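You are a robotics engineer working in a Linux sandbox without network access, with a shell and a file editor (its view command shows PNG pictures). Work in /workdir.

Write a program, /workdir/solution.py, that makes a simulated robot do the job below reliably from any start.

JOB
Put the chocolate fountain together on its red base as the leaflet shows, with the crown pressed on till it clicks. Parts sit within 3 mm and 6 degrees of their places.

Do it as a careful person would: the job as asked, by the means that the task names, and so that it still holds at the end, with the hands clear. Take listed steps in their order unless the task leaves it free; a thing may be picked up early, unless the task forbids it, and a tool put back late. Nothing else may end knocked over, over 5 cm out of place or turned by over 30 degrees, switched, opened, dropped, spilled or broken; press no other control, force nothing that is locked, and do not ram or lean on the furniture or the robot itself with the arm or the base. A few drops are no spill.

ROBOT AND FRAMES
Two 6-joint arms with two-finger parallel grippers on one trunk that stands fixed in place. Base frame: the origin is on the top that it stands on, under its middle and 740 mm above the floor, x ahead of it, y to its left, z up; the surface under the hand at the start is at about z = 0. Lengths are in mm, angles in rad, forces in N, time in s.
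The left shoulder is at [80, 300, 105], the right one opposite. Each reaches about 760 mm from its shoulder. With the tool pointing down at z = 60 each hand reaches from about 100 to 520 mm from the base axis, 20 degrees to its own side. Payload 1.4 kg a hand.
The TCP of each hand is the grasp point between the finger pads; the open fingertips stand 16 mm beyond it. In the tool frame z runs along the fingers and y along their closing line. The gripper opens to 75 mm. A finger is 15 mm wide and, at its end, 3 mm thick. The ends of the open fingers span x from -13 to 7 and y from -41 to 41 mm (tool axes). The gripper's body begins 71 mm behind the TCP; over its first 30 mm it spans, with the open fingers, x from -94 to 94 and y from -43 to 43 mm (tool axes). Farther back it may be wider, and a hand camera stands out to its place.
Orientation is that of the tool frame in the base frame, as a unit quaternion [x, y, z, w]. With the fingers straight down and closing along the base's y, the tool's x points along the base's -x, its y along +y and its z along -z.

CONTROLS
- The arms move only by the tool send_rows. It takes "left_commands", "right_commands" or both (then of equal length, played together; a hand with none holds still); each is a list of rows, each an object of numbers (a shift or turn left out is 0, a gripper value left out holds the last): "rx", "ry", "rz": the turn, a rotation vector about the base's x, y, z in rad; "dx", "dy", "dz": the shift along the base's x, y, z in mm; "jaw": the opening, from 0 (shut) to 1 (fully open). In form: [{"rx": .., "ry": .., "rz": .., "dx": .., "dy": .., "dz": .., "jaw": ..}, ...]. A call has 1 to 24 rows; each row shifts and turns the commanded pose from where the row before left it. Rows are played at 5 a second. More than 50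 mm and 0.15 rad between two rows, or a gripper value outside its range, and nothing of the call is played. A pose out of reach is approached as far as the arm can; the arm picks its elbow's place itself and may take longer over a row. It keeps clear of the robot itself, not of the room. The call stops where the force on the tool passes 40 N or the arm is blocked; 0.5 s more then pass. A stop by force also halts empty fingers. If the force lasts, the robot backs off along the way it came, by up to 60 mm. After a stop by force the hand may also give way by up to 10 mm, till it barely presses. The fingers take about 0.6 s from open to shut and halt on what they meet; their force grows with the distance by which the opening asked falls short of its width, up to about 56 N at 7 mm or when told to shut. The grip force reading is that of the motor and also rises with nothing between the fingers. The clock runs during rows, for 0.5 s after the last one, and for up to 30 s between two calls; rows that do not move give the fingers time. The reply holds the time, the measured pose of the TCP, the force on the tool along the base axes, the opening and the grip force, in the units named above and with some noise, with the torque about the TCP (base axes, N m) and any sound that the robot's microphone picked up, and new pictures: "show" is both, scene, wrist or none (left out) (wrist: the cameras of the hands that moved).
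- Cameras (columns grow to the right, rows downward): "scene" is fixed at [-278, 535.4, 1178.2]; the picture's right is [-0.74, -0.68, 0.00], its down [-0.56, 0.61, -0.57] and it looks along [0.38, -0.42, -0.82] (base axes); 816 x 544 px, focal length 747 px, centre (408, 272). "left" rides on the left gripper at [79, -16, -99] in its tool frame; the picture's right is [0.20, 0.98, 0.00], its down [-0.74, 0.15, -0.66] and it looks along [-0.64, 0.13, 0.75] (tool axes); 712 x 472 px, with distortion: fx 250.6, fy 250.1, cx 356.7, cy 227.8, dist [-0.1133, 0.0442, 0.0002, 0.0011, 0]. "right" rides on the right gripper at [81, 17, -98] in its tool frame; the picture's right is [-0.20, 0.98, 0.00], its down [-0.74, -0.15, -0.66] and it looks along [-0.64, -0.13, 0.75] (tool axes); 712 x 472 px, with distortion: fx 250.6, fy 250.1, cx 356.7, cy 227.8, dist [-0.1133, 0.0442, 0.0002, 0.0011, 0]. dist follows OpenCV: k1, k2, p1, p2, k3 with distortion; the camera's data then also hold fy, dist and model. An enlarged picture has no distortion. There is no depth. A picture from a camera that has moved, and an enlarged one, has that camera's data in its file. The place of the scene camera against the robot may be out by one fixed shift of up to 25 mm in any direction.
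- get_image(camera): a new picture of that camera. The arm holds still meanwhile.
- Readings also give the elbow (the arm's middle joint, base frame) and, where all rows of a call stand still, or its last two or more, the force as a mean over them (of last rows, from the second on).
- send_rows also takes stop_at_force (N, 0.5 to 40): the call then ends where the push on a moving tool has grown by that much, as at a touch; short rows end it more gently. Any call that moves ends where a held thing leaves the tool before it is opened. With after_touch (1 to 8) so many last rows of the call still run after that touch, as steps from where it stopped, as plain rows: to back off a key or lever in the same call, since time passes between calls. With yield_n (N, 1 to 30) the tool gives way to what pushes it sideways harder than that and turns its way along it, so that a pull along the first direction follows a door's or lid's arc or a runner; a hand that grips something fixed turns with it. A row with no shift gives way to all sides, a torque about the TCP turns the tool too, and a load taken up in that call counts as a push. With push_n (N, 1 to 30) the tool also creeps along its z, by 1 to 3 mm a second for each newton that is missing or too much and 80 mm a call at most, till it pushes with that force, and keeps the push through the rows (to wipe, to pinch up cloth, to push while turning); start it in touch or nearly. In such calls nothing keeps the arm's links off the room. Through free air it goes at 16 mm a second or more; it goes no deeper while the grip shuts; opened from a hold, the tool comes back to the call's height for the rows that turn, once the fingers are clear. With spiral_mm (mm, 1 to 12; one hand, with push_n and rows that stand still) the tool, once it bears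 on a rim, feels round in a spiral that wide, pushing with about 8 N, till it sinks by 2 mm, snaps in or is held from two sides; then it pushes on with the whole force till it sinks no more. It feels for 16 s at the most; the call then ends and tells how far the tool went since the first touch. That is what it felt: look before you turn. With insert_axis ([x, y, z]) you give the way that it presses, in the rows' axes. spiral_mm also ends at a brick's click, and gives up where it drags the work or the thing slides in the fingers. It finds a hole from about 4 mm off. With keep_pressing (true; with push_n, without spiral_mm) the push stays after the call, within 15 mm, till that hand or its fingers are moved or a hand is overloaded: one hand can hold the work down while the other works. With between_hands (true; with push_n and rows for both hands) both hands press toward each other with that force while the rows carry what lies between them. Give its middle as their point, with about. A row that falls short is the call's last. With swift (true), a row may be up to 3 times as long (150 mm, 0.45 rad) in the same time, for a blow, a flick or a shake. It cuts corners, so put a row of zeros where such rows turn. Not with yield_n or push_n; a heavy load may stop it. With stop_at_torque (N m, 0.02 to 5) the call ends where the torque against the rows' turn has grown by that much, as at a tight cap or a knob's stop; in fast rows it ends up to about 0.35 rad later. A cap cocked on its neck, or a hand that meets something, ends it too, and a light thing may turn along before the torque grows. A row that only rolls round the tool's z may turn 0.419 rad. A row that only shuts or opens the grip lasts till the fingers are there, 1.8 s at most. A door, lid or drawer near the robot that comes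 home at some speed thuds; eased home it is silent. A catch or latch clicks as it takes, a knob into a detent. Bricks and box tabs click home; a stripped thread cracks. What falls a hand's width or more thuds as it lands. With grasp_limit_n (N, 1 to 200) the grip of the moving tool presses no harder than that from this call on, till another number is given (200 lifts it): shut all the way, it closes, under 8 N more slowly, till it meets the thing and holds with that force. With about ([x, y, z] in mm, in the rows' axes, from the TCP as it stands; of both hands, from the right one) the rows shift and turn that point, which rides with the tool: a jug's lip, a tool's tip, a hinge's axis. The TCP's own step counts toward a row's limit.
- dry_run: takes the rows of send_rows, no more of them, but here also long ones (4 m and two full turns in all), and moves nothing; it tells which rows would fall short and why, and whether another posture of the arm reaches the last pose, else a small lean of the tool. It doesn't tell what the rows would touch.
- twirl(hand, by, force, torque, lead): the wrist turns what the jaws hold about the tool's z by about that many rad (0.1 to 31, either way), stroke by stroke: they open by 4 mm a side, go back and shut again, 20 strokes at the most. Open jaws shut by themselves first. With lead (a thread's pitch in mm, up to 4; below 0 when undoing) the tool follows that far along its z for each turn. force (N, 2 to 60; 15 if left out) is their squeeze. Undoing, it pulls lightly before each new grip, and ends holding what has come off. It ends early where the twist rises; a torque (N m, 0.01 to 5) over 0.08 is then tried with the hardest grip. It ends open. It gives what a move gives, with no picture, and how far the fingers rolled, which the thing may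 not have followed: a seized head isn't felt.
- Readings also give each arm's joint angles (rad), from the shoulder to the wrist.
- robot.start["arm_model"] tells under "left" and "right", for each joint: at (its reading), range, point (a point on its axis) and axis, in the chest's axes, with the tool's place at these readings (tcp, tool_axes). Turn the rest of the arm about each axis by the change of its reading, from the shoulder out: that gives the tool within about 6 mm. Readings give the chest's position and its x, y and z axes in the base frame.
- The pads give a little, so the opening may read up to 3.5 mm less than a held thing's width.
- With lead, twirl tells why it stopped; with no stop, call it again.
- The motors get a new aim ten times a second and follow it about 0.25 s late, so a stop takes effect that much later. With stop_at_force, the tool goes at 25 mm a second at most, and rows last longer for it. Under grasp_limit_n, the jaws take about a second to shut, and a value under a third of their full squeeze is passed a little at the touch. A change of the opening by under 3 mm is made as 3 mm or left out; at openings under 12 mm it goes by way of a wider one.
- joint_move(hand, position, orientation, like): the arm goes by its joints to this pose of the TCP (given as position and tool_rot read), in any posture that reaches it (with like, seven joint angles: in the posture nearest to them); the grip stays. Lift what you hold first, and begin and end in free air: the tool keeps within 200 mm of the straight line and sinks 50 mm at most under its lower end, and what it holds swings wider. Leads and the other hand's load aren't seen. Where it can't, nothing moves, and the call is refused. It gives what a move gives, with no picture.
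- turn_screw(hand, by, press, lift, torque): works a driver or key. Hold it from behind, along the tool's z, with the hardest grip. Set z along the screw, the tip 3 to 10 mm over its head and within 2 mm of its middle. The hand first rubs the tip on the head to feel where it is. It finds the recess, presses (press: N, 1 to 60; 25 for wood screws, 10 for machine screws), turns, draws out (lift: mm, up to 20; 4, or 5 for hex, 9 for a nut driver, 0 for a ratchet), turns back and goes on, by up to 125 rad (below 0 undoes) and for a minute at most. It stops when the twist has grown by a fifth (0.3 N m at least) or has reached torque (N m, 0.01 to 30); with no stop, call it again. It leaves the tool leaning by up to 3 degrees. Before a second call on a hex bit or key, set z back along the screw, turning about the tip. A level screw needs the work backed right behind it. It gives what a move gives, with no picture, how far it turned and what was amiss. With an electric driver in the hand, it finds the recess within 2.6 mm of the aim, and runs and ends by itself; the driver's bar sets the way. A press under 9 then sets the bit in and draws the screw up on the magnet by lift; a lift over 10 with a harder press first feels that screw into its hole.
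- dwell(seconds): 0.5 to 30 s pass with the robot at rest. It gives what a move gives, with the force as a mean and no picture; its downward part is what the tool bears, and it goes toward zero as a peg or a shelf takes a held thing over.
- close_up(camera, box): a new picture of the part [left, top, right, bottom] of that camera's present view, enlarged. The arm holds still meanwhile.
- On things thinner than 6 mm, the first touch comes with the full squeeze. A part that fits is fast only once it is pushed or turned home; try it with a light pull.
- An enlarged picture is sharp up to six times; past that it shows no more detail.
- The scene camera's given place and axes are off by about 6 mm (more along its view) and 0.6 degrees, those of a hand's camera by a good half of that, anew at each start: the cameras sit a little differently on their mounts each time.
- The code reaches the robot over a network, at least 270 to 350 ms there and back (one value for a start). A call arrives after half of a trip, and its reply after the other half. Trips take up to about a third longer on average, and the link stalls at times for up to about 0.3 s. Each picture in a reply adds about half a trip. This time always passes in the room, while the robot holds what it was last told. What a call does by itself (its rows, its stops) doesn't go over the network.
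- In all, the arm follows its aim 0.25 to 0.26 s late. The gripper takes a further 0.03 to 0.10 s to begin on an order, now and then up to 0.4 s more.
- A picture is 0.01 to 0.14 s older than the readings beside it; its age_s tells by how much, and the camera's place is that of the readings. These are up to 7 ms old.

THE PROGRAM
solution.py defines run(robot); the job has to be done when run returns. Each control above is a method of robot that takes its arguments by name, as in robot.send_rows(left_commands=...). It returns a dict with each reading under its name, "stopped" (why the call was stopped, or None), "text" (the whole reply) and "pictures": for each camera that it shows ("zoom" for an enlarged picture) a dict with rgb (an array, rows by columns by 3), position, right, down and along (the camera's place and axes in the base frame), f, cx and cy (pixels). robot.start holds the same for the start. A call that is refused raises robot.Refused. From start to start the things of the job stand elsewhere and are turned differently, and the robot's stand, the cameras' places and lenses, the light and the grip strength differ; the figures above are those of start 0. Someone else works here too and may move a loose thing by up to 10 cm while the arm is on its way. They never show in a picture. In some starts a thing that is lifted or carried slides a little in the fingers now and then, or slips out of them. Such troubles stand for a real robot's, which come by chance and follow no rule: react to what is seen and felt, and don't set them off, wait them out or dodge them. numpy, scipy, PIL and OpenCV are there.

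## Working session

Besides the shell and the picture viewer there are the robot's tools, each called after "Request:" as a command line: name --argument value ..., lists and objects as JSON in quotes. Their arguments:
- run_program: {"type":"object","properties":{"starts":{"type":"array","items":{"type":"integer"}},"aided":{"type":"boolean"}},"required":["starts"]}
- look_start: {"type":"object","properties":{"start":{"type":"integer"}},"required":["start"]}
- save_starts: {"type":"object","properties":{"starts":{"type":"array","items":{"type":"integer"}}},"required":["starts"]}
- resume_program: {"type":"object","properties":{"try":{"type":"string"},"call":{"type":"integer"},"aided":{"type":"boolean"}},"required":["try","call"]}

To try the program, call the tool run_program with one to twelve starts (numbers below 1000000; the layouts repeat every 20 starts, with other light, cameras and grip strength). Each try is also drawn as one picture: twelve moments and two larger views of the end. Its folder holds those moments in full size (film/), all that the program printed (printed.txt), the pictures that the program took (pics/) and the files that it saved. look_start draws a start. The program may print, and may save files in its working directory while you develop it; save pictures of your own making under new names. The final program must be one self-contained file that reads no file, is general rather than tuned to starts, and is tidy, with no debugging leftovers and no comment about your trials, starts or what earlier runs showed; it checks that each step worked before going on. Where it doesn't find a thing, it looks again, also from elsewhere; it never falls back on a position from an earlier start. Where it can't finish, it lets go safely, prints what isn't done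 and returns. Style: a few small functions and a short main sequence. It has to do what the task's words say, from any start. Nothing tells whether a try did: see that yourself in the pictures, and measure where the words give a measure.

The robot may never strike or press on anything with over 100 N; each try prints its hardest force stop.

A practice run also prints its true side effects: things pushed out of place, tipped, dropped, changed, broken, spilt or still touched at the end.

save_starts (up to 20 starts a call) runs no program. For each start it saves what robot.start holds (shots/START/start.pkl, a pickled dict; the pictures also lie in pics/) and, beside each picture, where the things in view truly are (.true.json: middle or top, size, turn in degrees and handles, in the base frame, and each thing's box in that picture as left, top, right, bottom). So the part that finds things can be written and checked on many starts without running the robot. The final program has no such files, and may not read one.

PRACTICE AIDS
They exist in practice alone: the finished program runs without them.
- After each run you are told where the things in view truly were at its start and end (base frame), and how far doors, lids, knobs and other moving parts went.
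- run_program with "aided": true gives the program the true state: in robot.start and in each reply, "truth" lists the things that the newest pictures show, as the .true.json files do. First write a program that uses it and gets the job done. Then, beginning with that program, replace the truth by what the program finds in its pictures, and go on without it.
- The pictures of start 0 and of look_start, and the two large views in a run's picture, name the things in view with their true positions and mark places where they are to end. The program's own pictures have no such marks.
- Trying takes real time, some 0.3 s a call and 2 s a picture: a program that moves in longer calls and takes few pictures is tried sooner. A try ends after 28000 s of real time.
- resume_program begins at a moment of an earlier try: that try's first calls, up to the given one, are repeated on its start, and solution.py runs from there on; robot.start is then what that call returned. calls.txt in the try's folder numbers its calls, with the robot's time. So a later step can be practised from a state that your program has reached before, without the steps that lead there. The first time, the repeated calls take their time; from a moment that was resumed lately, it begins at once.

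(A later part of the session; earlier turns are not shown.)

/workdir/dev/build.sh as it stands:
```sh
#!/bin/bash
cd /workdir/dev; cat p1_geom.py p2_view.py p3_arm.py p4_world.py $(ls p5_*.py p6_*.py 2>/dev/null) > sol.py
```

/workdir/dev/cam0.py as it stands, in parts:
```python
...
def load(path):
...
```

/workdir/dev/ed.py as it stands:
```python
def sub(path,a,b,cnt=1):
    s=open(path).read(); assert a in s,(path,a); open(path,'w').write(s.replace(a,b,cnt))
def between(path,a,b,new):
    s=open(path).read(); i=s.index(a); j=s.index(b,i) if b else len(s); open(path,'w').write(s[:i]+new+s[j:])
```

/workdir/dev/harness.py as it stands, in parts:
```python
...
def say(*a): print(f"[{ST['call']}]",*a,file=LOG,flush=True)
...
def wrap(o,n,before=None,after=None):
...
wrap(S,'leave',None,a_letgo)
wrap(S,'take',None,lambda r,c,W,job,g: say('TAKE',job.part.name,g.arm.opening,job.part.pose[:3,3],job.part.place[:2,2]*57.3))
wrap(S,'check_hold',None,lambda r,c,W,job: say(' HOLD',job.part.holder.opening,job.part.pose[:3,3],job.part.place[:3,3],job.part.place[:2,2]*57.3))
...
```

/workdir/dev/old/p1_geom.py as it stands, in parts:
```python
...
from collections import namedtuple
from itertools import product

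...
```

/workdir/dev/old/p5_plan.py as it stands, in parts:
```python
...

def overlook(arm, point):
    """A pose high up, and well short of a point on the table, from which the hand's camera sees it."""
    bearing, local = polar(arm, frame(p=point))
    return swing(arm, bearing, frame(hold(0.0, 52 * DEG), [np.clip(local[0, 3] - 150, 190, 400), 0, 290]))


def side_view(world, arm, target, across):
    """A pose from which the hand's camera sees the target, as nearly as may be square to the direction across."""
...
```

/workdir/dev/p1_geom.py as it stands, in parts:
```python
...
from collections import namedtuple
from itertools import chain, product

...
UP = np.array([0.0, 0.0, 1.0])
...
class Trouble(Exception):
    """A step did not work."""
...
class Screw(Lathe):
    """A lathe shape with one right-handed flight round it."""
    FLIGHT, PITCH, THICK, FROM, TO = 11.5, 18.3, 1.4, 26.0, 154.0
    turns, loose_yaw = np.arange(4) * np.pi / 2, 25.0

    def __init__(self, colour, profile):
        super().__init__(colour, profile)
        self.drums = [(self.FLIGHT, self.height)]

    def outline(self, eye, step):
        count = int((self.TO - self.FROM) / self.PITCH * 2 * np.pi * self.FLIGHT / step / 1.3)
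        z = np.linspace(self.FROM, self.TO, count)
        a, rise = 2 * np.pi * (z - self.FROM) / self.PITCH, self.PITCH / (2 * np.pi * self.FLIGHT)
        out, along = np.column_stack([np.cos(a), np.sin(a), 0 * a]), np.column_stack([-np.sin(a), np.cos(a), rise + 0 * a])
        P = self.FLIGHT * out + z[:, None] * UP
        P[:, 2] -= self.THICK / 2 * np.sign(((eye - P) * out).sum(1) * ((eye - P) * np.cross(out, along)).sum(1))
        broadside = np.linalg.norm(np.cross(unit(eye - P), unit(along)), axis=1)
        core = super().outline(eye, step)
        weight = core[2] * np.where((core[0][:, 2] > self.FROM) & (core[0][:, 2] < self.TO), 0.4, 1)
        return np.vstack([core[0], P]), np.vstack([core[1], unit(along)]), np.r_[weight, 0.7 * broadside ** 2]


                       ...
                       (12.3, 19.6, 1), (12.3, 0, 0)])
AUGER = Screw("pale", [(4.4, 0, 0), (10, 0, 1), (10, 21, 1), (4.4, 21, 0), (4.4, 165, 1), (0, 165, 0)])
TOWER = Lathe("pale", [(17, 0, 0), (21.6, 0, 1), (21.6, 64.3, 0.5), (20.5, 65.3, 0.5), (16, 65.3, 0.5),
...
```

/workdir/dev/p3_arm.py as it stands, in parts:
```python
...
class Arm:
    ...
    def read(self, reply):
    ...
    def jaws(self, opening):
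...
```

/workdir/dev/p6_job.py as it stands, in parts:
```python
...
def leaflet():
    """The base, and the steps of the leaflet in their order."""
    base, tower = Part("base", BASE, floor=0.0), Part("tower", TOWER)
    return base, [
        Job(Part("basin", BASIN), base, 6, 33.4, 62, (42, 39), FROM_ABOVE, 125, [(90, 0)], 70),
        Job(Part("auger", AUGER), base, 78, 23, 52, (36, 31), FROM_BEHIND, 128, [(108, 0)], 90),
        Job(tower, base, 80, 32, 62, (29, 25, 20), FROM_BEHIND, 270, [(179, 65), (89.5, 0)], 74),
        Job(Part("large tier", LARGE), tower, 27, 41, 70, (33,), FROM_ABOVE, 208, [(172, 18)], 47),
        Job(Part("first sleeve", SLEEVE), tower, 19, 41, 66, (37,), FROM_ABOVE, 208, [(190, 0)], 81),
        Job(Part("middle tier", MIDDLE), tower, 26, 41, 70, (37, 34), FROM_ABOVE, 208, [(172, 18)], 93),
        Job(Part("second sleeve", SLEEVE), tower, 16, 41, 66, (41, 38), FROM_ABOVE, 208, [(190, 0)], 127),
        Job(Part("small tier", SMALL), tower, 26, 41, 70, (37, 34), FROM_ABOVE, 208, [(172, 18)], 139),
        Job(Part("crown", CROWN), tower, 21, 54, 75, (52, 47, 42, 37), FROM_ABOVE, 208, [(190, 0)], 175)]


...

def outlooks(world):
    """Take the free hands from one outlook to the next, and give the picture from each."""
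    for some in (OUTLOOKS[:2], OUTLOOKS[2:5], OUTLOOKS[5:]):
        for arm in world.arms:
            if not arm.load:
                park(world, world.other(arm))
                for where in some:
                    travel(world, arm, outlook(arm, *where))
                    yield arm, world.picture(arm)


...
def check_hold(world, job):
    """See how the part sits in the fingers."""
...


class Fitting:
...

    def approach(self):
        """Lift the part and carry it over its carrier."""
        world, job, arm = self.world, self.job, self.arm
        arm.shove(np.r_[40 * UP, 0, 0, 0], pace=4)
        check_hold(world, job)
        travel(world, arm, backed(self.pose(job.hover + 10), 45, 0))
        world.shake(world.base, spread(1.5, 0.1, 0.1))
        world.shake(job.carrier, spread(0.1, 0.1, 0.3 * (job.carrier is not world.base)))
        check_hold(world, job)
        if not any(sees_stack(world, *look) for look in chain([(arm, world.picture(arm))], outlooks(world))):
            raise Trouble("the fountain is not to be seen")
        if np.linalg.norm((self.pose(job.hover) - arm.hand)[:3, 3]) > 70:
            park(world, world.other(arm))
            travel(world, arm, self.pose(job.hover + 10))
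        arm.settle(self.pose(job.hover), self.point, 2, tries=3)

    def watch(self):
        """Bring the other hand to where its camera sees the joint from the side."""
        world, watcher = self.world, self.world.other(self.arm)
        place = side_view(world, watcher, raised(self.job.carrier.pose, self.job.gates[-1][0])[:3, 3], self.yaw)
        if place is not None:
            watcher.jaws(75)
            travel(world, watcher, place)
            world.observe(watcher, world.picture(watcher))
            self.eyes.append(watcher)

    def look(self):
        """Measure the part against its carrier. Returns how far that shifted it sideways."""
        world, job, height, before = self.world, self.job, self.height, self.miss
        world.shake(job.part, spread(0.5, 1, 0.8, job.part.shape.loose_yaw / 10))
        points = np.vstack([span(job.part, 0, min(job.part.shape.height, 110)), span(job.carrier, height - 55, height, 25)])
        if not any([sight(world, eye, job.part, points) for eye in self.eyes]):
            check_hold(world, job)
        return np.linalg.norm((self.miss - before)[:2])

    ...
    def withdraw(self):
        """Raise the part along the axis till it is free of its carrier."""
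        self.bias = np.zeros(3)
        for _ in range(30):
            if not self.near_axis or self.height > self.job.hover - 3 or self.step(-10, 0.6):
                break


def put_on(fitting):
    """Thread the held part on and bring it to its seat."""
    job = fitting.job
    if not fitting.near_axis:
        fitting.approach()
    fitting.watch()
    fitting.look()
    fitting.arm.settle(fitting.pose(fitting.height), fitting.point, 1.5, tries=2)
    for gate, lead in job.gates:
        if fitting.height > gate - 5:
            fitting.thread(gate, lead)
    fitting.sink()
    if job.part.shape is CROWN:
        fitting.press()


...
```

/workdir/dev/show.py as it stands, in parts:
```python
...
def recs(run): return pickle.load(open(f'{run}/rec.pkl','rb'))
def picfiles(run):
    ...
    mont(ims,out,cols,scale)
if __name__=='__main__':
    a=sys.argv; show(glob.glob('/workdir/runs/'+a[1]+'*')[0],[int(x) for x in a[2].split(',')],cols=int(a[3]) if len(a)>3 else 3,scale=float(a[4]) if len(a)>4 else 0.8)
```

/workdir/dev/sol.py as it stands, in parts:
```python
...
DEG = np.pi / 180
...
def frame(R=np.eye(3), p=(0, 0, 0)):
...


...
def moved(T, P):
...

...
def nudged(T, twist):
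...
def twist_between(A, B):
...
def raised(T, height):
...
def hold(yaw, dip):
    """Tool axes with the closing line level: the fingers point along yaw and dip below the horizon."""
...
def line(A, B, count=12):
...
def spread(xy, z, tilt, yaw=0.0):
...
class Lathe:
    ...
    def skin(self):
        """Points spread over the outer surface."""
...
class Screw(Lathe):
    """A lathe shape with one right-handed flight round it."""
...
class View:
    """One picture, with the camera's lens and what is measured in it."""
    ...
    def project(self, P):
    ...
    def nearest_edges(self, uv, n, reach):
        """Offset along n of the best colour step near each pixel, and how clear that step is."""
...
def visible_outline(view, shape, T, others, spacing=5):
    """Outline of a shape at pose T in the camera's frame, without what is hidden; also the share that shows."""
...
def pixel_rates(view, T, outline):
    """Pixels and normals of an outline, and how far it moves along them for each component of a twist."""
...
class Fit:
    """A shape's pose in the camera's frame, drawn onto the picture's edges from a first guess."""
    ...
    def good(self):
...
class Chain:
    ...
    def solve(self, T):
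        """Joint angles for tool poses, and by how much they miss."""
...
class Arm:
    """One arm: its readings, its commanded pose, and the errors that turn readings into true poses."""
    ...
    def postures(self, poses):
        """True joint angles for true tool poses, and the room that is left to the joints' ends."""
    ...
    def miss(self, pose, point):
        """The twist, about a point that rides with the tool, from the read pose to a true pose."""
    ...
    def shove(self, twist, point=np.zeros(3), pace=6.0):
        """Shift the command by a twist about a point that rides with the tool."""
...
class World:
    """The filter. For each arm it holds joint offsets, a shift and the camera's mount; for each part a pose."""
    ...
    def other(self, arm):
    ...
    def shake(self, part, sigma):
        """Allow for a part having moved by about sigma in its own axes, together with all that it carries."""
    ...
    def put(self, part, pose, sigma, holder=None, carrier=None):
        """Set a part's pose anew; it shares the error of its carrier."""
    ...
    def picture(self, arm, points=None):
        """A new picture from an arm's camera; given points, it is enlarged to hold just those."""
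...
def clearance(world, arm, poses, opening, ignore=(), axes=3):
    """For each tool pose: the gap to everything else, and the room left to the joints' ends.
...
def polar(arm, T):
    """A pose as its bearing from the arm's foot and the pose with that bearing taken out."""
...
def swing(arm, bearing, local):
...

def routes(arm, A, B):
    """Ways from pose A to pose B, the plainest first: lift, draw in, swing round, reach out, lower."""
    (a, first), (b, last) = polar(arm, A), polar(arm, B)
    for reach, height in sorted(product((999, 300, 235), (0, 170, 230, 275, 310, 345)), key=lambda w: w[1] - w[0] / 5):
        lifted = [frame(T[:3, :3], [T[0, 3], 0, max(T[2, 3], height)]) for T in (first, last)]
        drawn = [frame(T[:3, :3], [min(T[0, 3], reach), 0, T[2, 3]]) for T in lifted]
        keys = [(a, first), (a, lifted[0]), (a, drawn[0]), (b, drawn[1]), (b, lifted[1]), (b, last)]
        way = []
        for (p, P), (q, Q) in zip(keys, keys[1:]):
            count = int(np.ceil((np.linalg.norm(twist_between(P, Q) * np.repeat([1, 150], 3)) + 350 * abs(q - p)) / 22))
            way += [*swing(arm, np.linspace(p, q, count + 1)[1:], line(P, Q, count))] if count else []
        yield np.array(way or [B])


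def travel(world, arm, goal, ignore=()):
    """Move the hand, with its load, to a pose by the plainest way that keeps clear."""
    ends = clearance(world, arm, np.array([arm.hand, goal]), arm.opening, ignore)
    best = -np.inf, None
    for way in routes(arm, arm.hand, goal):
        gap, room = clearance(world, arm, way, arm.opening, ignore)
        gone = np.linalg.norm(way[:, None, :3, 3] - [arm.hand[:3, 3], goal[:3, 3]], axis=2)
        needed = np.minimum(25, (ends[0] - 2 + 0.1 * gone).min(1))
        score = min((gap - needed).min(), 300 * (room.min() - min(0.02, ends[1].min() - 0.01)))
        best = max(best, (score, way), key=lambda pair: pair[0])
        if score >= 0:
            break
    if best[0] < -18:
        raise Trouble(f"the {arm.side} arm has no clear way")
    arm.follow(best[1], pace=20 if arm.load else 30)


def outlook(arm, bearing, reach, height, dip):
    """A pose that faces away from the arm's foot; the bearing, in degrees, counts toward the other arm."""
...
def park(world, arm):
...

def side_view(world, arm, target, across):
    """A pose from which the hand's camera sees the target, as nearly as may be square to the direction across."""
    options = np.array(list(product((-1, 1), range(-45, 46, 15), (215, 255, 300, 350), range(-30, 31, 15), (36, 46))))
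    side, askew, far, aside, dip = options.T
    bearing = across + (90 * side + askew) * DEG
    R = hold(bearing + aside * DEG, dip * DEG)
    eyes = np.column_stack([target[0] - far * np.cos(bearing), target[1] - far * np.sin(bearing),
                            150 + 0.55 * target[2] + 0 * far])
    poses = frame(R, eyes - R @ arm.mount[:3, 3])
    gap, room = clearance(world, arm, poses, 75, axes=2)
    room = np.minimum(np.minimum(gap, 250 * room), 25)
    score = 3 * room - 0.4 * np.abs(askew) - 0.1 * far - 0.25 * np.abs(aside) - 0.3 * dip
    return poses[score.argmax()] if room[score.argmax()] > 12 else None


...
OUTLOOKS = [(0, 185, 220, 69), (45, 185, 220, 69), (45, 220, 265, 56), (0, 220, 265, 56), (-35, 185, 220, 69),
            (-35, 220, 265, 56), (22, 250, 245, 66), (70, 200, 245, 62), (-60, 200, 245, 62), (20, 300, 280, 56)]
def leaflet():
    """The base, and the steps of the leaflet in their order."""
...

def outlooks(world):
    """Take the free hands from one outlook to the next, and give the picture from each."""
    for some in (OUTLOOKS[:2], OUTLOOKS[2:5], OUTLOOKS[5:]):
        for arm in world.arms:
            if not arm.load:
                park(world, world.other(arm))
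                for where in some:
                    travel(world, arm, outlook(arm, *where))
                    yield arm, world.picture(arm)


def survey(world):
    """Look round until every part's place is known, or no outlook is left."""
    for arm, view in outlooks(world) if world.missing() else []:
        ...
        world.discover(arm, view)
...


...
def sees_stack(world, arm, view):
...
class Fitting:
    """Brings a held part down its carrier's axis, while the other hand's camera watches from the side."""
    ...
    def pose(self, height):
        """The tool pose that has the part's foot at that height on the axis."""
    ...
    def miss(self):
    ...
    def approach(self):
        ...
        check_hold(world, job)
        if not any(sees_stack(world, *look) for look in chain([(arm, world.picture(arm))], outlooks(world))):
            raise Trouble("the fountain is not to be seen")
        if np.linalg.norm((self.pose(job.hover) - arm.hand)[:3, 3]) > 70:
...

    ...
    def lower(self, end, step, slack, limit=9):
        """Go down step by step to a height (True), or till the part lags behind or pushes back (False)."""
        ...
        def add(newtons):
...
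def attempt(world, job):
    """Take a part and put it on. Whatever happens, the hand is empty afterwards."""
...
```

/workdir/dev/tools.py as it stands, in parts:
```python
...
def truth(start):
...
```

```bash
cd /workdir/dev; python3 - <<'E'
from show import *
run='/workdir/runs/014_start105'
R,_=recs(run); files=picfiles(run); ims=[]
hs=[r['pic'] for r in R if r['name']=='auger' and r['held']]; print(hs)
for p in (20,63,hs[0]):
    v=S.View(cam0.load(files[p-1])); im=np.ascontiguousarray(v.rgb[:,:,::-1]).copy()
    r=max((r for r in R if r['pic']==p and r['name']=='auger'),key=lambda r:r['fit'].quality); f=r['fit']
    uv=v.project(S.moved(f.pose,r['shape'].skin())); lo=np.clip(uv.min(0)-10,0,None).astype(int); hi=(uv.max(0)+10).astype(int)
    K=2.0
    a=cv2.resize(im[lo[1]:hi[1],lo[0]:hi[0]],None,fx=K,fy=K,interpolation=cv2.INTER_CUBIC); b=a.copy()
    o,_=S.visible_outline(v,r['shape'],f.pose,r['others'],4); uv,n,_=S.pixel_rates(v,f.pose,o); off,cl=v.nearest_edges(uv,n,2.5)
    for u,c,w,of in zip(uv,cl,o[2],off):
        cv2.circle(b,tuple(((u-lo+0.5)*K).astype(int)),1,(0,255,0) if c>0.4 and abs(of)<1 else (0,0,255),-1)
    ims+= [a,b]; print(p,f.quality)
H=max(i.shape[0] for i in ims)
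cv2.imwrite('/workdir/pics/dbg.png',np.hstack([np.pad(i,((0,H-i.shape[0]),(0,4),(0,0))) for i in ims]))
E
```

```text
[94, 95, 96, 97, 98, 99, 100, 101, 102, 103]
20 0.40257772903524364
63 0.37052369757906317
94 0.4466378916218711
```

View /workdir/pics/dbg.png

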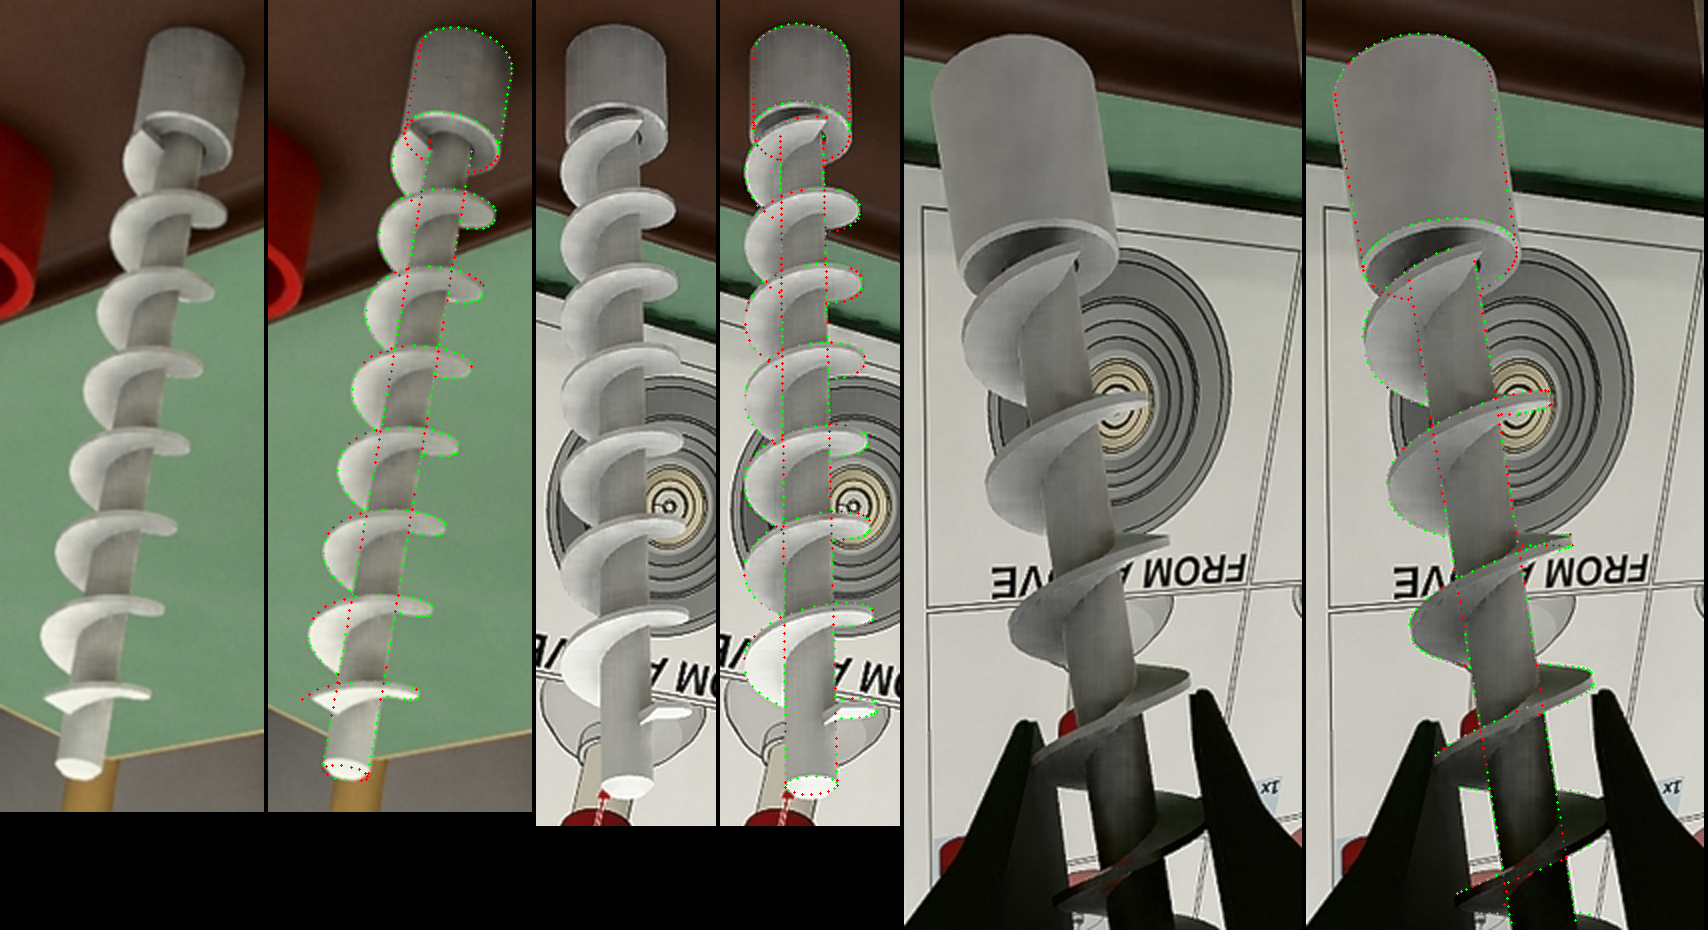

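```bash
cd /workdir/dev; cat > t_aug2.py <<'E'
from show import *
items=[]
for run in ['011_start8','014_start101','014_start102','014_start105']:
    run='/workdir/runs/'+run; R,_=recs(run); files=picfiles(run); seen=set()
    for r in R:
        f=r['fit']
        if r['name']=='auger' and f and f.quality>0.33 and f.support>45 and f.share>0.6 and r['pic'] not in seen:
            seen.add(r['pic']); items.append((S.View(cam0.load(files[r['pic']-1])),f.pose,r['cov'],r['others'],r['held']))
print(len(items),sum(i[4] for i in items)); items=[i for i in items if not i[4]]+[i for i in items if i[4]][::2]
def make(p):
    s=S.Screw("pale",[(p['core'],0,0),(p['hub'],0,1),(p['hub'],p['hubh'],1),(p['core'],p['hubh'],0),(p['core'],p['top'],1),(0,p['top'],0)])
    s.FLIGHT,s.PITCH,s.THICK,s.FROM,s.TO=p['fl'],p['pitch'],p['th'],p['fr'],p['to']; return s
def score(p,upd=False):
    s=make(p); q=[]
    for k,(v,T,cov,o,h) in enumerate(items):
        f=S.Fit(v,s,T,np.diag([.7]*3+[.02]*3)**2+np.outer(*[np.r_[0,0,0,T[:3,2]*.2]]*2),o,np.zeros(6)); q.append(f.quality)
    return np.mean(q)
p=dict(core=4.4,hub=10,hubh=21,top=165,fl=11.5,pitch=18.3,th=1.4,fr=26.,to=154.)
st=dict(core=.2,hub=.2,hubh=.5,top=.5,fl=.15,pitch=.05,th=.3,fr=.5,to=1.5)
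best=score(p); print(len(items),best)
for it in range(4):
    for k in p:
        for sg in (1,-1):
            ok=False
            while True:
                c=dict(p); c[k]+=sg*st[k]; s=score(c)
                if s>best+3e-4: p,best,ok=c,s,True
                else: break
            if ok: break
    print(round(best,3),{k:round(v,2) for k,v in p.items()},flush=True)
    if it==1: st={k:v/2 for k,v in st.items()}
E
timeout 560 python3 t_aug2.py
```

```text
53 19
44 0.4158655687676991
0.536 {'core': 4.4, 'hub': 10.6, 'hubh': 21, 'top': 165.5, 'fl': 11.35, 'pitch': 18.35, 'th': 1.4, 'fr': 25.5, 'to': 154.0}
0.547 {'core': 4.4, 'hub': 10.6, 'hubh': 21, 'top': 163.5, 'fl': 11.35, 'pitch': 18.35, 'th': 1.4, 'fr': 25.0, 'to': 154.0}
0.558 {'core': 4.5, 'hub': 10.6, 'hubh': 21, 'top': 163.5, 'fl': 11.42, 'pitch': 18.35, 'th': 1.25, 'fr': 25.0, 'to': 154.75}
0.559 {'core': 4.5, 'hub': 10.6, 'hubh': 21, 'top': 163.5, 'fl': 11.5, 'pitch': 18.35, 'th': 1.25, 'fr': 25.0, 'to': 154.75}
```

```bash
cd /workdir/dev; python3 - <<'E'
from ed import *
sub('p1_geom.py','11.5, 18.3, 1.4, 26.0, 154.0','11.45, 18.35, 1.3, 25.2, 154.5')
sub('p1_geom.py','[(4.4, 0, 0), (10, 0, 1), (10, 21, 1), (4.4, 21, 0), (4.4, 165, 1), (0, 165, 0)]','[(4.5, 0, 0), (10.6, 0, 1), (10.6, 21, 1), (4.5, 21, 0), (4.5, 164.5, 0.5), (0, 164.5, 0)]')
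sub('p1_geom.py','< self.TO), 0.4, 1)','< self.TO), 0.3, 1)')
E
bash build.sh; cat > t_q.py <<'E'
from show import *
import collections
D=collections.defaultdict(list)
for run in sys.argv[1:]:
  for run in glob.glob('/workdir/runs/'+run+'*'):
    R,_=recs(run)
    for r in R:
        f=r['fit']
        if f and f.quality and np.sqrt(r['cov'][0,0]+r['cov'][1,1])<7 and f.share>0.3 and f.support/f.quality>25:
            z=(r['cam']@r['T0'])[2,3]
            D[r['name'].replace('first ','').replace('second ',''),'held' if r['held'] else 'loose' if z<20 else 'stack'].append((f.quality,f.good()))
for k in sorted(D):
    a=np.array(D[k]); print(k,len(a),np.percentile(a[:,0],[2,10,50,90]).round(2),'bad',int((a[:,1]==0).sum()))
E
python3 t_q.py 014; cat t_plan.py; ls /workdir/shots | head -30
```

```text
('auger', 'held') 30 [0.28 0.3  0.38 0.45] bad 3
('auger', 'loose') 14 [0.27 0.29 0.37 0.43] bad 3
('auger', 'stack') 23 [0.18 0.24 0.35 0.42] bad 4
('base', 'loose') 64 [0.34 0.42 0.58 0.74] bad 0
('basin', 'held') 34 [0.44 0.49 0.68 0.76] bad 0
('basin', 'loose') 15 [0.41 0.42 0.52 0.67] bad 0
('basin', 'stack') 119 [0.29 0.35 0.43 0.52] bad 4
('crown', 'held') 20 [0.36 0.46 0.61 0.72] bad 0
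('crown', 'loose') 30 [0.35 0.38 0.42 0.7 ] bad 0
('crown', 'stack') 4 [0.6  0.62 0.68 0.74] bad 0
('fingers', 'stack') 6 [0.8  0.83 0.87 0.88] bad 0
('large tier', 'held') 41 [0.6  0.62 0.69 0.77] bad 0
('large tier', 'loose') 42 [0.31 0.38 0.48 0.6 ] bad 1
('large tier', 'stack') 26 [0.41 0.45 0.57 0.65] bad 0
('middle tier', 'held') 24 [0.56 0.6  0.71 0.82] bad 0
('middle tier', 'loose') 89 [0.26 0.37 0.52 0.62] bad 4
('middle tier', 'stack') 42 [0.4  0.45 0.55 0.64] bad 0
('sleeve', 'held') 40 [0.41 0.48 0.67 0.84] bad 0
('sleeve', 'loose') 115 [0.29 0.33 0.45 0.6 ] bad 4
('sleeve', 'stack') 41 [0.35 0.42 0.5  0.56] bad 0
('small tier', 'held') 24 [0.48 0.55 0.65 0.76] bad 0
('small tier', 'loose') 30 [0.36 0.39 0.45 0.56] bad 0
('small tier', 'stack') 26 [0.4  0.43 0.53 0.66] bad 0
('tower', 'held') 58 [0.45 0.51 0.57 0.61] bad 0
('tower', 'loose') 71 [0.38 0.45 0.53 0.69] bad 0
('tower', 'stack') 44 [0.31 0.44 0.56 0.71] bad 1
from tools import *
from sol import *
import sol as S
for st in range(20):
    start=pickle.load(open(f'/workdir/shots/{st}/start.pkl','rb'))
    class R: pass
    R.start=start; base,jobs=leaflet(); W=World(R,[base]+[j.part for j in jobs]); tr=truth(st)
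    for p in W.parts:
        k=[i for i,(n,x) in enumerate(tr) if n in p.name][0]; W.put(p,frame(p=tr.pop(k)[1]),spread(1,1,1))
    for a in W.arms: a.reading=outlook(a,-35,220,290,45); a.q=a.chain.solve(a.reading)[0]
    out=[]; t=time.time()
    for j in jobs:
        try:
            arm,dip,y0,y1=choose_grasp(W,j); stack=[p for p in W.known() if p.rides_on(base)]
            s0=best_yaw(W,arm,j,dip,j.part.pose[:3,3],[(0,0),j.standoff,(0,60)],[j.part])[0]; s1=best_yaw(W,arm,j,dip,j.carrier.pose[:3,3]+j.seat*UP,[(0,0),(60,0),(0,j.hover-j.seat)],stack)[0]
            out.append(f'{arm.side[0]}{dip/DEG:.0f}:{s0:.0f}/{s1:.0f}')
        except Trouble as e: out.append('XXX')
        W.put(j.part,raised(j.carrier.pose,j.seat),spread(1,1,1),carrier=j.carrier)
    print(st,int(base.pose[1,3]),' '.join(out),f'{time.time()-t:.1f}s')
0
1
10
11
12
13
14
15
16
17
18
19
2
3
4
5
6
7
8
9
```

```bash
cd /workdir/dev; python3 - <<'E'
from ed import *
between('p5_plan.py','def routes','def travel','''def waypoint(arm, end, reach, height):
    """A pose lifted and drawn in from a route's end, its fingers raised toward the level if the arm needs that."""
    place = frame(end[:3, :3], [min(end[0, 3], reach), 0, max(end[2, 3], height)])
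    options = nudged(place, np.outer(np.arange(0, 36, 5) * DEG, np.r_[0, 0, 0, -end[:3, 1]]))
    own, *room = arm.postures(swing(arm, 0.0, np.concatenate([end[None], options])))[1]
    return options[np.minimum(room, min(own - 0.005, 0.08)).argmax()]


def routes(arm, A, B):
    """Ways from pose A to pose B, the plainest first: lift, draw in, swing round, reach out, lower."""
    (a, first), (b, last) = polar(arm, A), polar(arm, B)
    for reach, height in sorted(product((999, 300, 235), (0, 170, 230, 275, 310, 345)), key=lambda w: w[1] - w[0] / 5):
        keys = [(a, first), (a, waypoint(arm, first, 999, height)), (a, waypoint(arm, first, reach, height)),
                (b, waypoint(arm, last, reach, height)), (b, waypoint(arm, last, 999, height)), (b, last)]
        way = []
        for (p, P), (q, Q) in zip(keys, keys[1:]):
            length = np.linalg.norm(twist_between(P, Q) * np.repeat([1, 150], 3)) + 350 * abs(q - p)
            count = int(np.ceil(length / 22 - 0.01))
            way += [*swing(arm, np.linspace(p, q, count + 1)[1:], line(P, Q, count))] if count else []
        yield np.array(way or [B])


''')
sub('p5_plan.py','def side_view','''def overlook(arm, point):
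    """A pose high up, and well short of a point on the table, from which the hand's camera sees it."""
    bearing, local = polar(arm, frame(p=point))
    return swing(arm, bearing, frame(hold(0.0, 52 * DEG), [np.clip(local[0, 3] - 170, 190, 400), 0, 290]))


def side_view''')
sub('p5_plan.py','def travel(world, arm, goal, ignore=()):','def travel(world, arm, goal):')
sub('p5_plan.py','np.array([arm.hand, goal]), arm.opening, ignore)','np.array([arm.hand, goal]), arm.opening)')
sub('p5_plan.py','clearance(world, arm, way, arm.opening, ignore)','clearance(world, arm, way, arm.opening)')
E
cat > t_sim.py <<'E'
"""kinematic dry run of the whole job on true places"""
from tools import *
import sol as S, sys
from sol import *
OUT=[]; CUR={}
def play(s,aims,jaw=None,rest=1,**o):
    if len(aims): s.aim=s.reading=aims[-1]; s.q=s.chain.solve(s.reading)[0]; CUR['rows']+=len(aims)
    if jaw is not None: s.opening=jaw or CUR['job'].width
S.Arm.play=play
S.World.picture=lambda *a:None
S.World.observe=lambda *a:{}
S.World.shake=lambda *a:None
S.sight=lambda *a:True
S.Fitting.press=lambda F:setattr(F.job.part,'clicked',True)
S.Fitting.thread=lambda F,g,l:F.arm.shove(F.arm.miss(F.pose(F.job.seat),np.zeros(3)))
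def sees(W,arm,view): return not arm.load
S.sees_stack=sees
fol=S.Arm.follow
def follow(s,poses,pace=28.):
    W=CUR['W']; name=sys._getframe(1).f_code.co_name; up=sys._getframe(2).f_code.co_name
    if name=='travel':
        gap,room=clearance(W,s,poses,s.opening)
        if gap.min()<8 or room.min()<0: OUT.append(f"{CUR['job'].part.name}/{up}/{s.side[0]} gap {gap.min():.0f}@{gap.argmin()}/{len(gap)} room {room.min():.2f}")
    return fol(s,poses,pace)
S.Arm.follow=follow
sv=S.side_view
def side(*a):
    r=sv(*a)
    if r is None: OUT.append(CUR['job'].part.name+' NO SIDE')
    return r
S.side_view=side
S.print=lambda *a:OUT.append(f"{CUR['job'].part.name} !{a[0]}")
def trial(st,seed=None):
    start=pickle.load(open(f'/workdir/shots/{st}/start.pkl','rb'))
    class R: pass
    R.start=start; base,jobs=leaflet(); W=World(R,[base]+[j.part for j in jobs]); tr=truth(st); OUT.clear(); CUR.update(W=W,rows=0)
    for p in W.parts:
        k=[i for i,(n,x) in enumerate(tr) if n in p.name][0]; W.put(p,frame(p=tr.pop(k)[1]),spread(1,1,1))
    for a in W.arms: a.aim=a.reading=outlook(a,-35,220,290,45); a.q=a.chain.solve(a.reading)[0]; a.force=np.zeros(3)
    t=time.time(); g=np.random.default_rng(seed); sides=''
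    for j in jobs:
        CUR['job']=j
        if seed is not None:
            for _ in range(100):
                a=g.uniform(0,6.3); d=g.uniform(40,100); T=nudged(j.part.pose,np.r_[d*np.cos(a),d*np.sin(a),0,0,0,0])
                if 160<T[0,3]<440 and all(np.linalg.norm((o.pose-T)[:2,3])>o.shape.radius+j.part.shape.radius+25 for o in W.parts if o is not j.part): j.part.pose=T; break
        try: attempt(W,j)
        except Trouble as e: OUT.append(f"{j.part.name} FAIL {e} at {(j.part.origin if j.part.holder else j.part.pose)[:2,3].round()}")
        W.put(j.part,raised(j.carrier.pose,j.seat),spread(1,1,1),carrier=j.carrier)
        for a in W.arms: a.load=None
    print(st,int(base.pose[1,3]),f"{time.time()-t:.0f}s rows {CUR['rows']}",'; '.join(OUT),flush=True)
if __name__=='__main__':
    for st in eval(sys.argv[1]): trial(st,st if len(sys.argv)>2 else None)
E
python3 - <<'E'
from ed import *
between('p6_job.py','def outlooks','def survey','''def outlooks(world, first=None):
    """Take the free hands from one outlook to the next, and give the picture from each; first toward a point, if given."""
    free = [arm for arm in world.arms if not arm.load]
    for arm in free if first is not None else []:
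        travel(world, arm, overlook(arm, first))
        yield arm, world.picture(arm)
    for some, arm in product((OUTLOOKS[:2], OUTLOOKS[2:5], OUTLOOKS[5:]), free):
        park(world, world.other(arm))
        for where in some:
            travel(world, arm, outlook(arm, *where))
            yield arm, world.picture(arm)


''')
sub('p6_job.py','''        if not any(sees_stack(world, *look) for look in chain([(arm, world.picture(arm))], outlooks(world))):
''','''        looks = chain([(arm, world.picture(arm))], outlooks(world, world.base.pose[:3, 3]))
        if not any(sees_stack(world, *look) for look in looks):
''')
E
bash build.sh; export OMP_NUM_THREADS=1 OPENBLAS_NUM_THREADS=1; (python3 t_sim.py "range(0,20,2)" > /tmp/a.txt 2>&1 &  python3 t_sim.py "range(1,20,2)" > /tmp/b.txt 2>&1; wait); cat /tmp/a.txt /tmp/b.txt | cut -c1-400
```

```text
0 -50 4s rows 1335 
2 200 6s rows 1498 auger/outlooks/l gap -14@17/18 room 0.12; auger/watch/l gap -25@0/9 room 0.16; tower/approach/l gap 13@21/29 room -0.66; large tier/approach/l gap 25@42/43 room -0.16
4 -50 4s rows 1332 
6 -50 4s rows 1336 
8 100 4s rows 1268 
10 -50 4s rows 1342 
12 -50 4s rows 1336 
14 -50 4s rows 1330 
16 -50 4s rows 1337 
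18 150 4s rows 1320 auger/watch/l gap 2@0/5 room 0.21; large tier/outlooks/l gap 7@26/27 room 0.10; large tier/watch/l gap 4@0/3 room 0.15; first sleeve/outlooks/l gap 3@20/21 room 0.12; first sleeve/watch/l gap 1@0/3 room 0.13; middle tier/outlooks/l gap 5@20/21 room 0.12; middle tier/watch/l gap 2@0/3 room 0.15
1 -50 4s rows 1333 
3 -50 4s rows 1340 
5 150 5s rows 1355 auger/watch/l gap 2@0/5 room 0.21; large tier/outlooks/l gap 7@26/27 room 0.10; large tier/watch/l gap 3@0/4 room 0.16; first sleeve/outlooks/l gap 3@20/21 room 0.12; first sleeve/watch/l gap -1@0/4 room 0.16; middle tier/outlooks/l gap 5@20/21 room 0.12; middle tier/watch/l gap 1@0/4 room 0.16
7 150 5s rows 1342 auger/watch/l gap 1@0/5 room 0.21; large tier/outlooks/l gap 6@26/27 room 0.10; large tier/watch/l gap 3@0/4 room 0.17; first sleeve/outlooks/l gap 3@20/21 room 0.12; first sleeve/watch/l gap 1@0/3 room 0.14; middle tier/outlooks/l gap 4@20/21 room 0.12; middle tier/watch/l gap 1@0/4 room 0.17
9 -50 4s rows 1332 
11 -50 4s rows 1330 
13 200 6s rows 1506 auger/outlooks/l gap -14@17/18 room 0.12; auger/watch/l gap -24@0/8 room 0.16; tower/approach/l gap 13@21/29 room -0.67; large tier/approach/l gap 25@42/43 room -0.17
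15 100 3s rows 1244 
17 150 4s rows 1351 auger/watch/l gap 1@0/5 room 0.21; large tier/outlooks/l gap 6@25/27 room 0.10; large tier/watch/l gap 3@0/4 room 0.17; first sleeve/outlooks/l gap 3@20/21 room 0.12; first sleeve/watch/l gap -1@0/4 room 0.16; middle tier/outlooks/l gap 5@20/21 room 0.12; middle tier/watch/l gap 1@0/4 room 0.17
19 -50 4s rows 1330 
```

```bash
cd /workdir/dev; python3 - <<'E'
from ed import *
between('p5_plan.py','def overlook','def side_view','')
between('p6_job.py','def outlooks','def survey','''def outlooks(world):
    """Take the free hands from one outlook to the next, and give the picture from each."""
    for some, arm in product((OUTLOOKS[:2], OUTLOOKS[2:5], OUTLOOKS[5:]), world.arms):
        for where in some if not arm.load else []:
            park(world, world.other(arm))
            travel(world, arm, outlook(arm, *where))
            yield arm, world.picture(arm)


''')
between('p6_job.py','    def approach','    def look','''    def approach(self):
        """Lift the part and carry it over its carrier, anew if the fountain turns out to have been moved."""
        world, job, arm = self.world, self.job, self.arm
        arm.shove(np.r_[40 * UP, 0, 0, 0], pace=4)
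        check_hold(world, job)
        for _ in range(3):
            expected = world.base.pose
            park(world, world.other(arm))
            travel(world, arm, self.pose(job.hover))
            world.shake(world.base, spread(1.5, 0.1, 0.1))
            world.shake(job.carrier, spread(0.1, 0.1, 0.3 * (job.carrier is not world.base)))
            check_hold(world, job)
            if not self.watch():
                any(sees_stack(world, *look) for look in outlooks(world))
            elif np.linalg.norm((world.base.pose - expected)[:3, 3]) < 20:
                return
        raise Trouble("the fountain is not to be seen")

    def watch(self):
        """Bring the other hand to where its camera sees the joint from the side. Tells whether the fountain is seen."""
        world, watcher = self.world, self.world.other(self.arm)
        place = side_view(world, watcher, raised(self.job.carrier.pose, self.job.gates[-1][0])[:3, 3], self.yaw)
        self.eyes = [self.arm] if place is None else [self.arm, watcher]
        if place is not None:
            watcher.jaws(75)
            travel(world, watcher, place)
        return any(sees_stack(world, eye, world.picture(eye)) for eye in self.eyes[::-1])

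''')
sub('p6_job.py','''    if not fitting.near_axis:
        fitting.approach()
    fitting.watch()
''','''    if fitting.near_axis:
        fitting.watch()
    else:
        fitting.approach()
''')
sub('p1_geom.py','from itertools import chain, product','from itertools import product')
s=open('p6_job.py').read()
s=s.replace('FROM_ABOVE, 125,','FROM_ABOVE, 135,').replace('FROM_BEHIND, 128,','FROM_BEHIND, 138,').replace('FROM_BEHIND, 270,','FROM_BEHIND, 280,').replace('FROM_ABOVE, 208,','FROM_ABOVE, 218,').replace('self.job.hover - 3 or','self.job.hover - 10 or')
open('p6_job.py','w').write(s)
E
bash build.sh; export OMP_NUM_THREADS=1 OPENBLAS_NUM_THREADS=1; (python3 t_sim.py "[0,2,8,5,13,18]" > /tmp/a.txt 2>&1;python3 t_sim.py "range(0,20,2)" 1 >> /tmp/a.txt 2>&1 &  python3 t_sim.py "range(1,20,2)" 1 > /tmp/b.txt 2>&1; wait); cat /tmp/a.txt /tmp/b.txt | cut -c1-400
```

```text
0 -50 5s rows 1257 
2 200 6s rows 1408 
8 100 4s rows 1193 
5 150 6s rows 1280 
13 200 6s rows 1413 
18 150 5s rows 1271 
0 -50 5s rows 1249 
2 200 7s rows 1414 large tier/take/l gap 29@19/43 room -0.03
4 -50 5s rows 1125 large tier FAIL the left arm has no clear way at [ 181. -367.]
6 -50 4s rows 1263 
8 100 5s rows 1251 
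10 -50 4s rows 976 auger FAIL no room to take the auger at [ 435. -217.]; large tier FAIL no room to take the large tier at [ 196. -386.]
12 -50 5s rows 1284 
14 -50 5s rows 1318 
16 -50 5s rows 1292 
18 150 5s rows 1295 
1 -50 5s rows 1158 auger FAIL no room to take the auger at [ 435. -214.]
3 -50 4s rows 980 large tier FAIL the left arm has no clear way at [ 192. -372.]; crown FAIL no room to take the crown at [169. 386.]
5 150 5s rows 1330 
7 150 5s rows 1281 
9 -50 4s rows 1058 large tier FAIL no room to take the large tier at [ 173. -391.]
11 -50 5s rows 1315 
13 200 7s rows 1434 basin/approach/l gap 6@0/22 room 0.67; large tier/take/l gap 27@19/44 room -0.04; first sleeve/take/l gap -1@36/37 room 0.00
15 100 4s rows 1216 
17 150 4s rows 1316 
19 -50 5s rows 1222 crown/take/r gap -4@28/34 room 0.43; crown/put_back/r gap -0@0/1 room 0.75; crown FAIL the right arm has no clear way at [174. 323.]
```

```bash
cd /workdir/dev; python3 - <<'E'
from ed import *
sub('harness.py',"wrap(S,'take',","wrap(S.Fitting,'watch',None,lambda r,c,F:None if r else say('PRINT watch failed'))\nwrap(S,'take',")
E
free -m
```

```text
               total        used        free      shared  buff/cache   available
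Mem:            3984         336        3282          13         590        3648
Swap:              0           0           0
```

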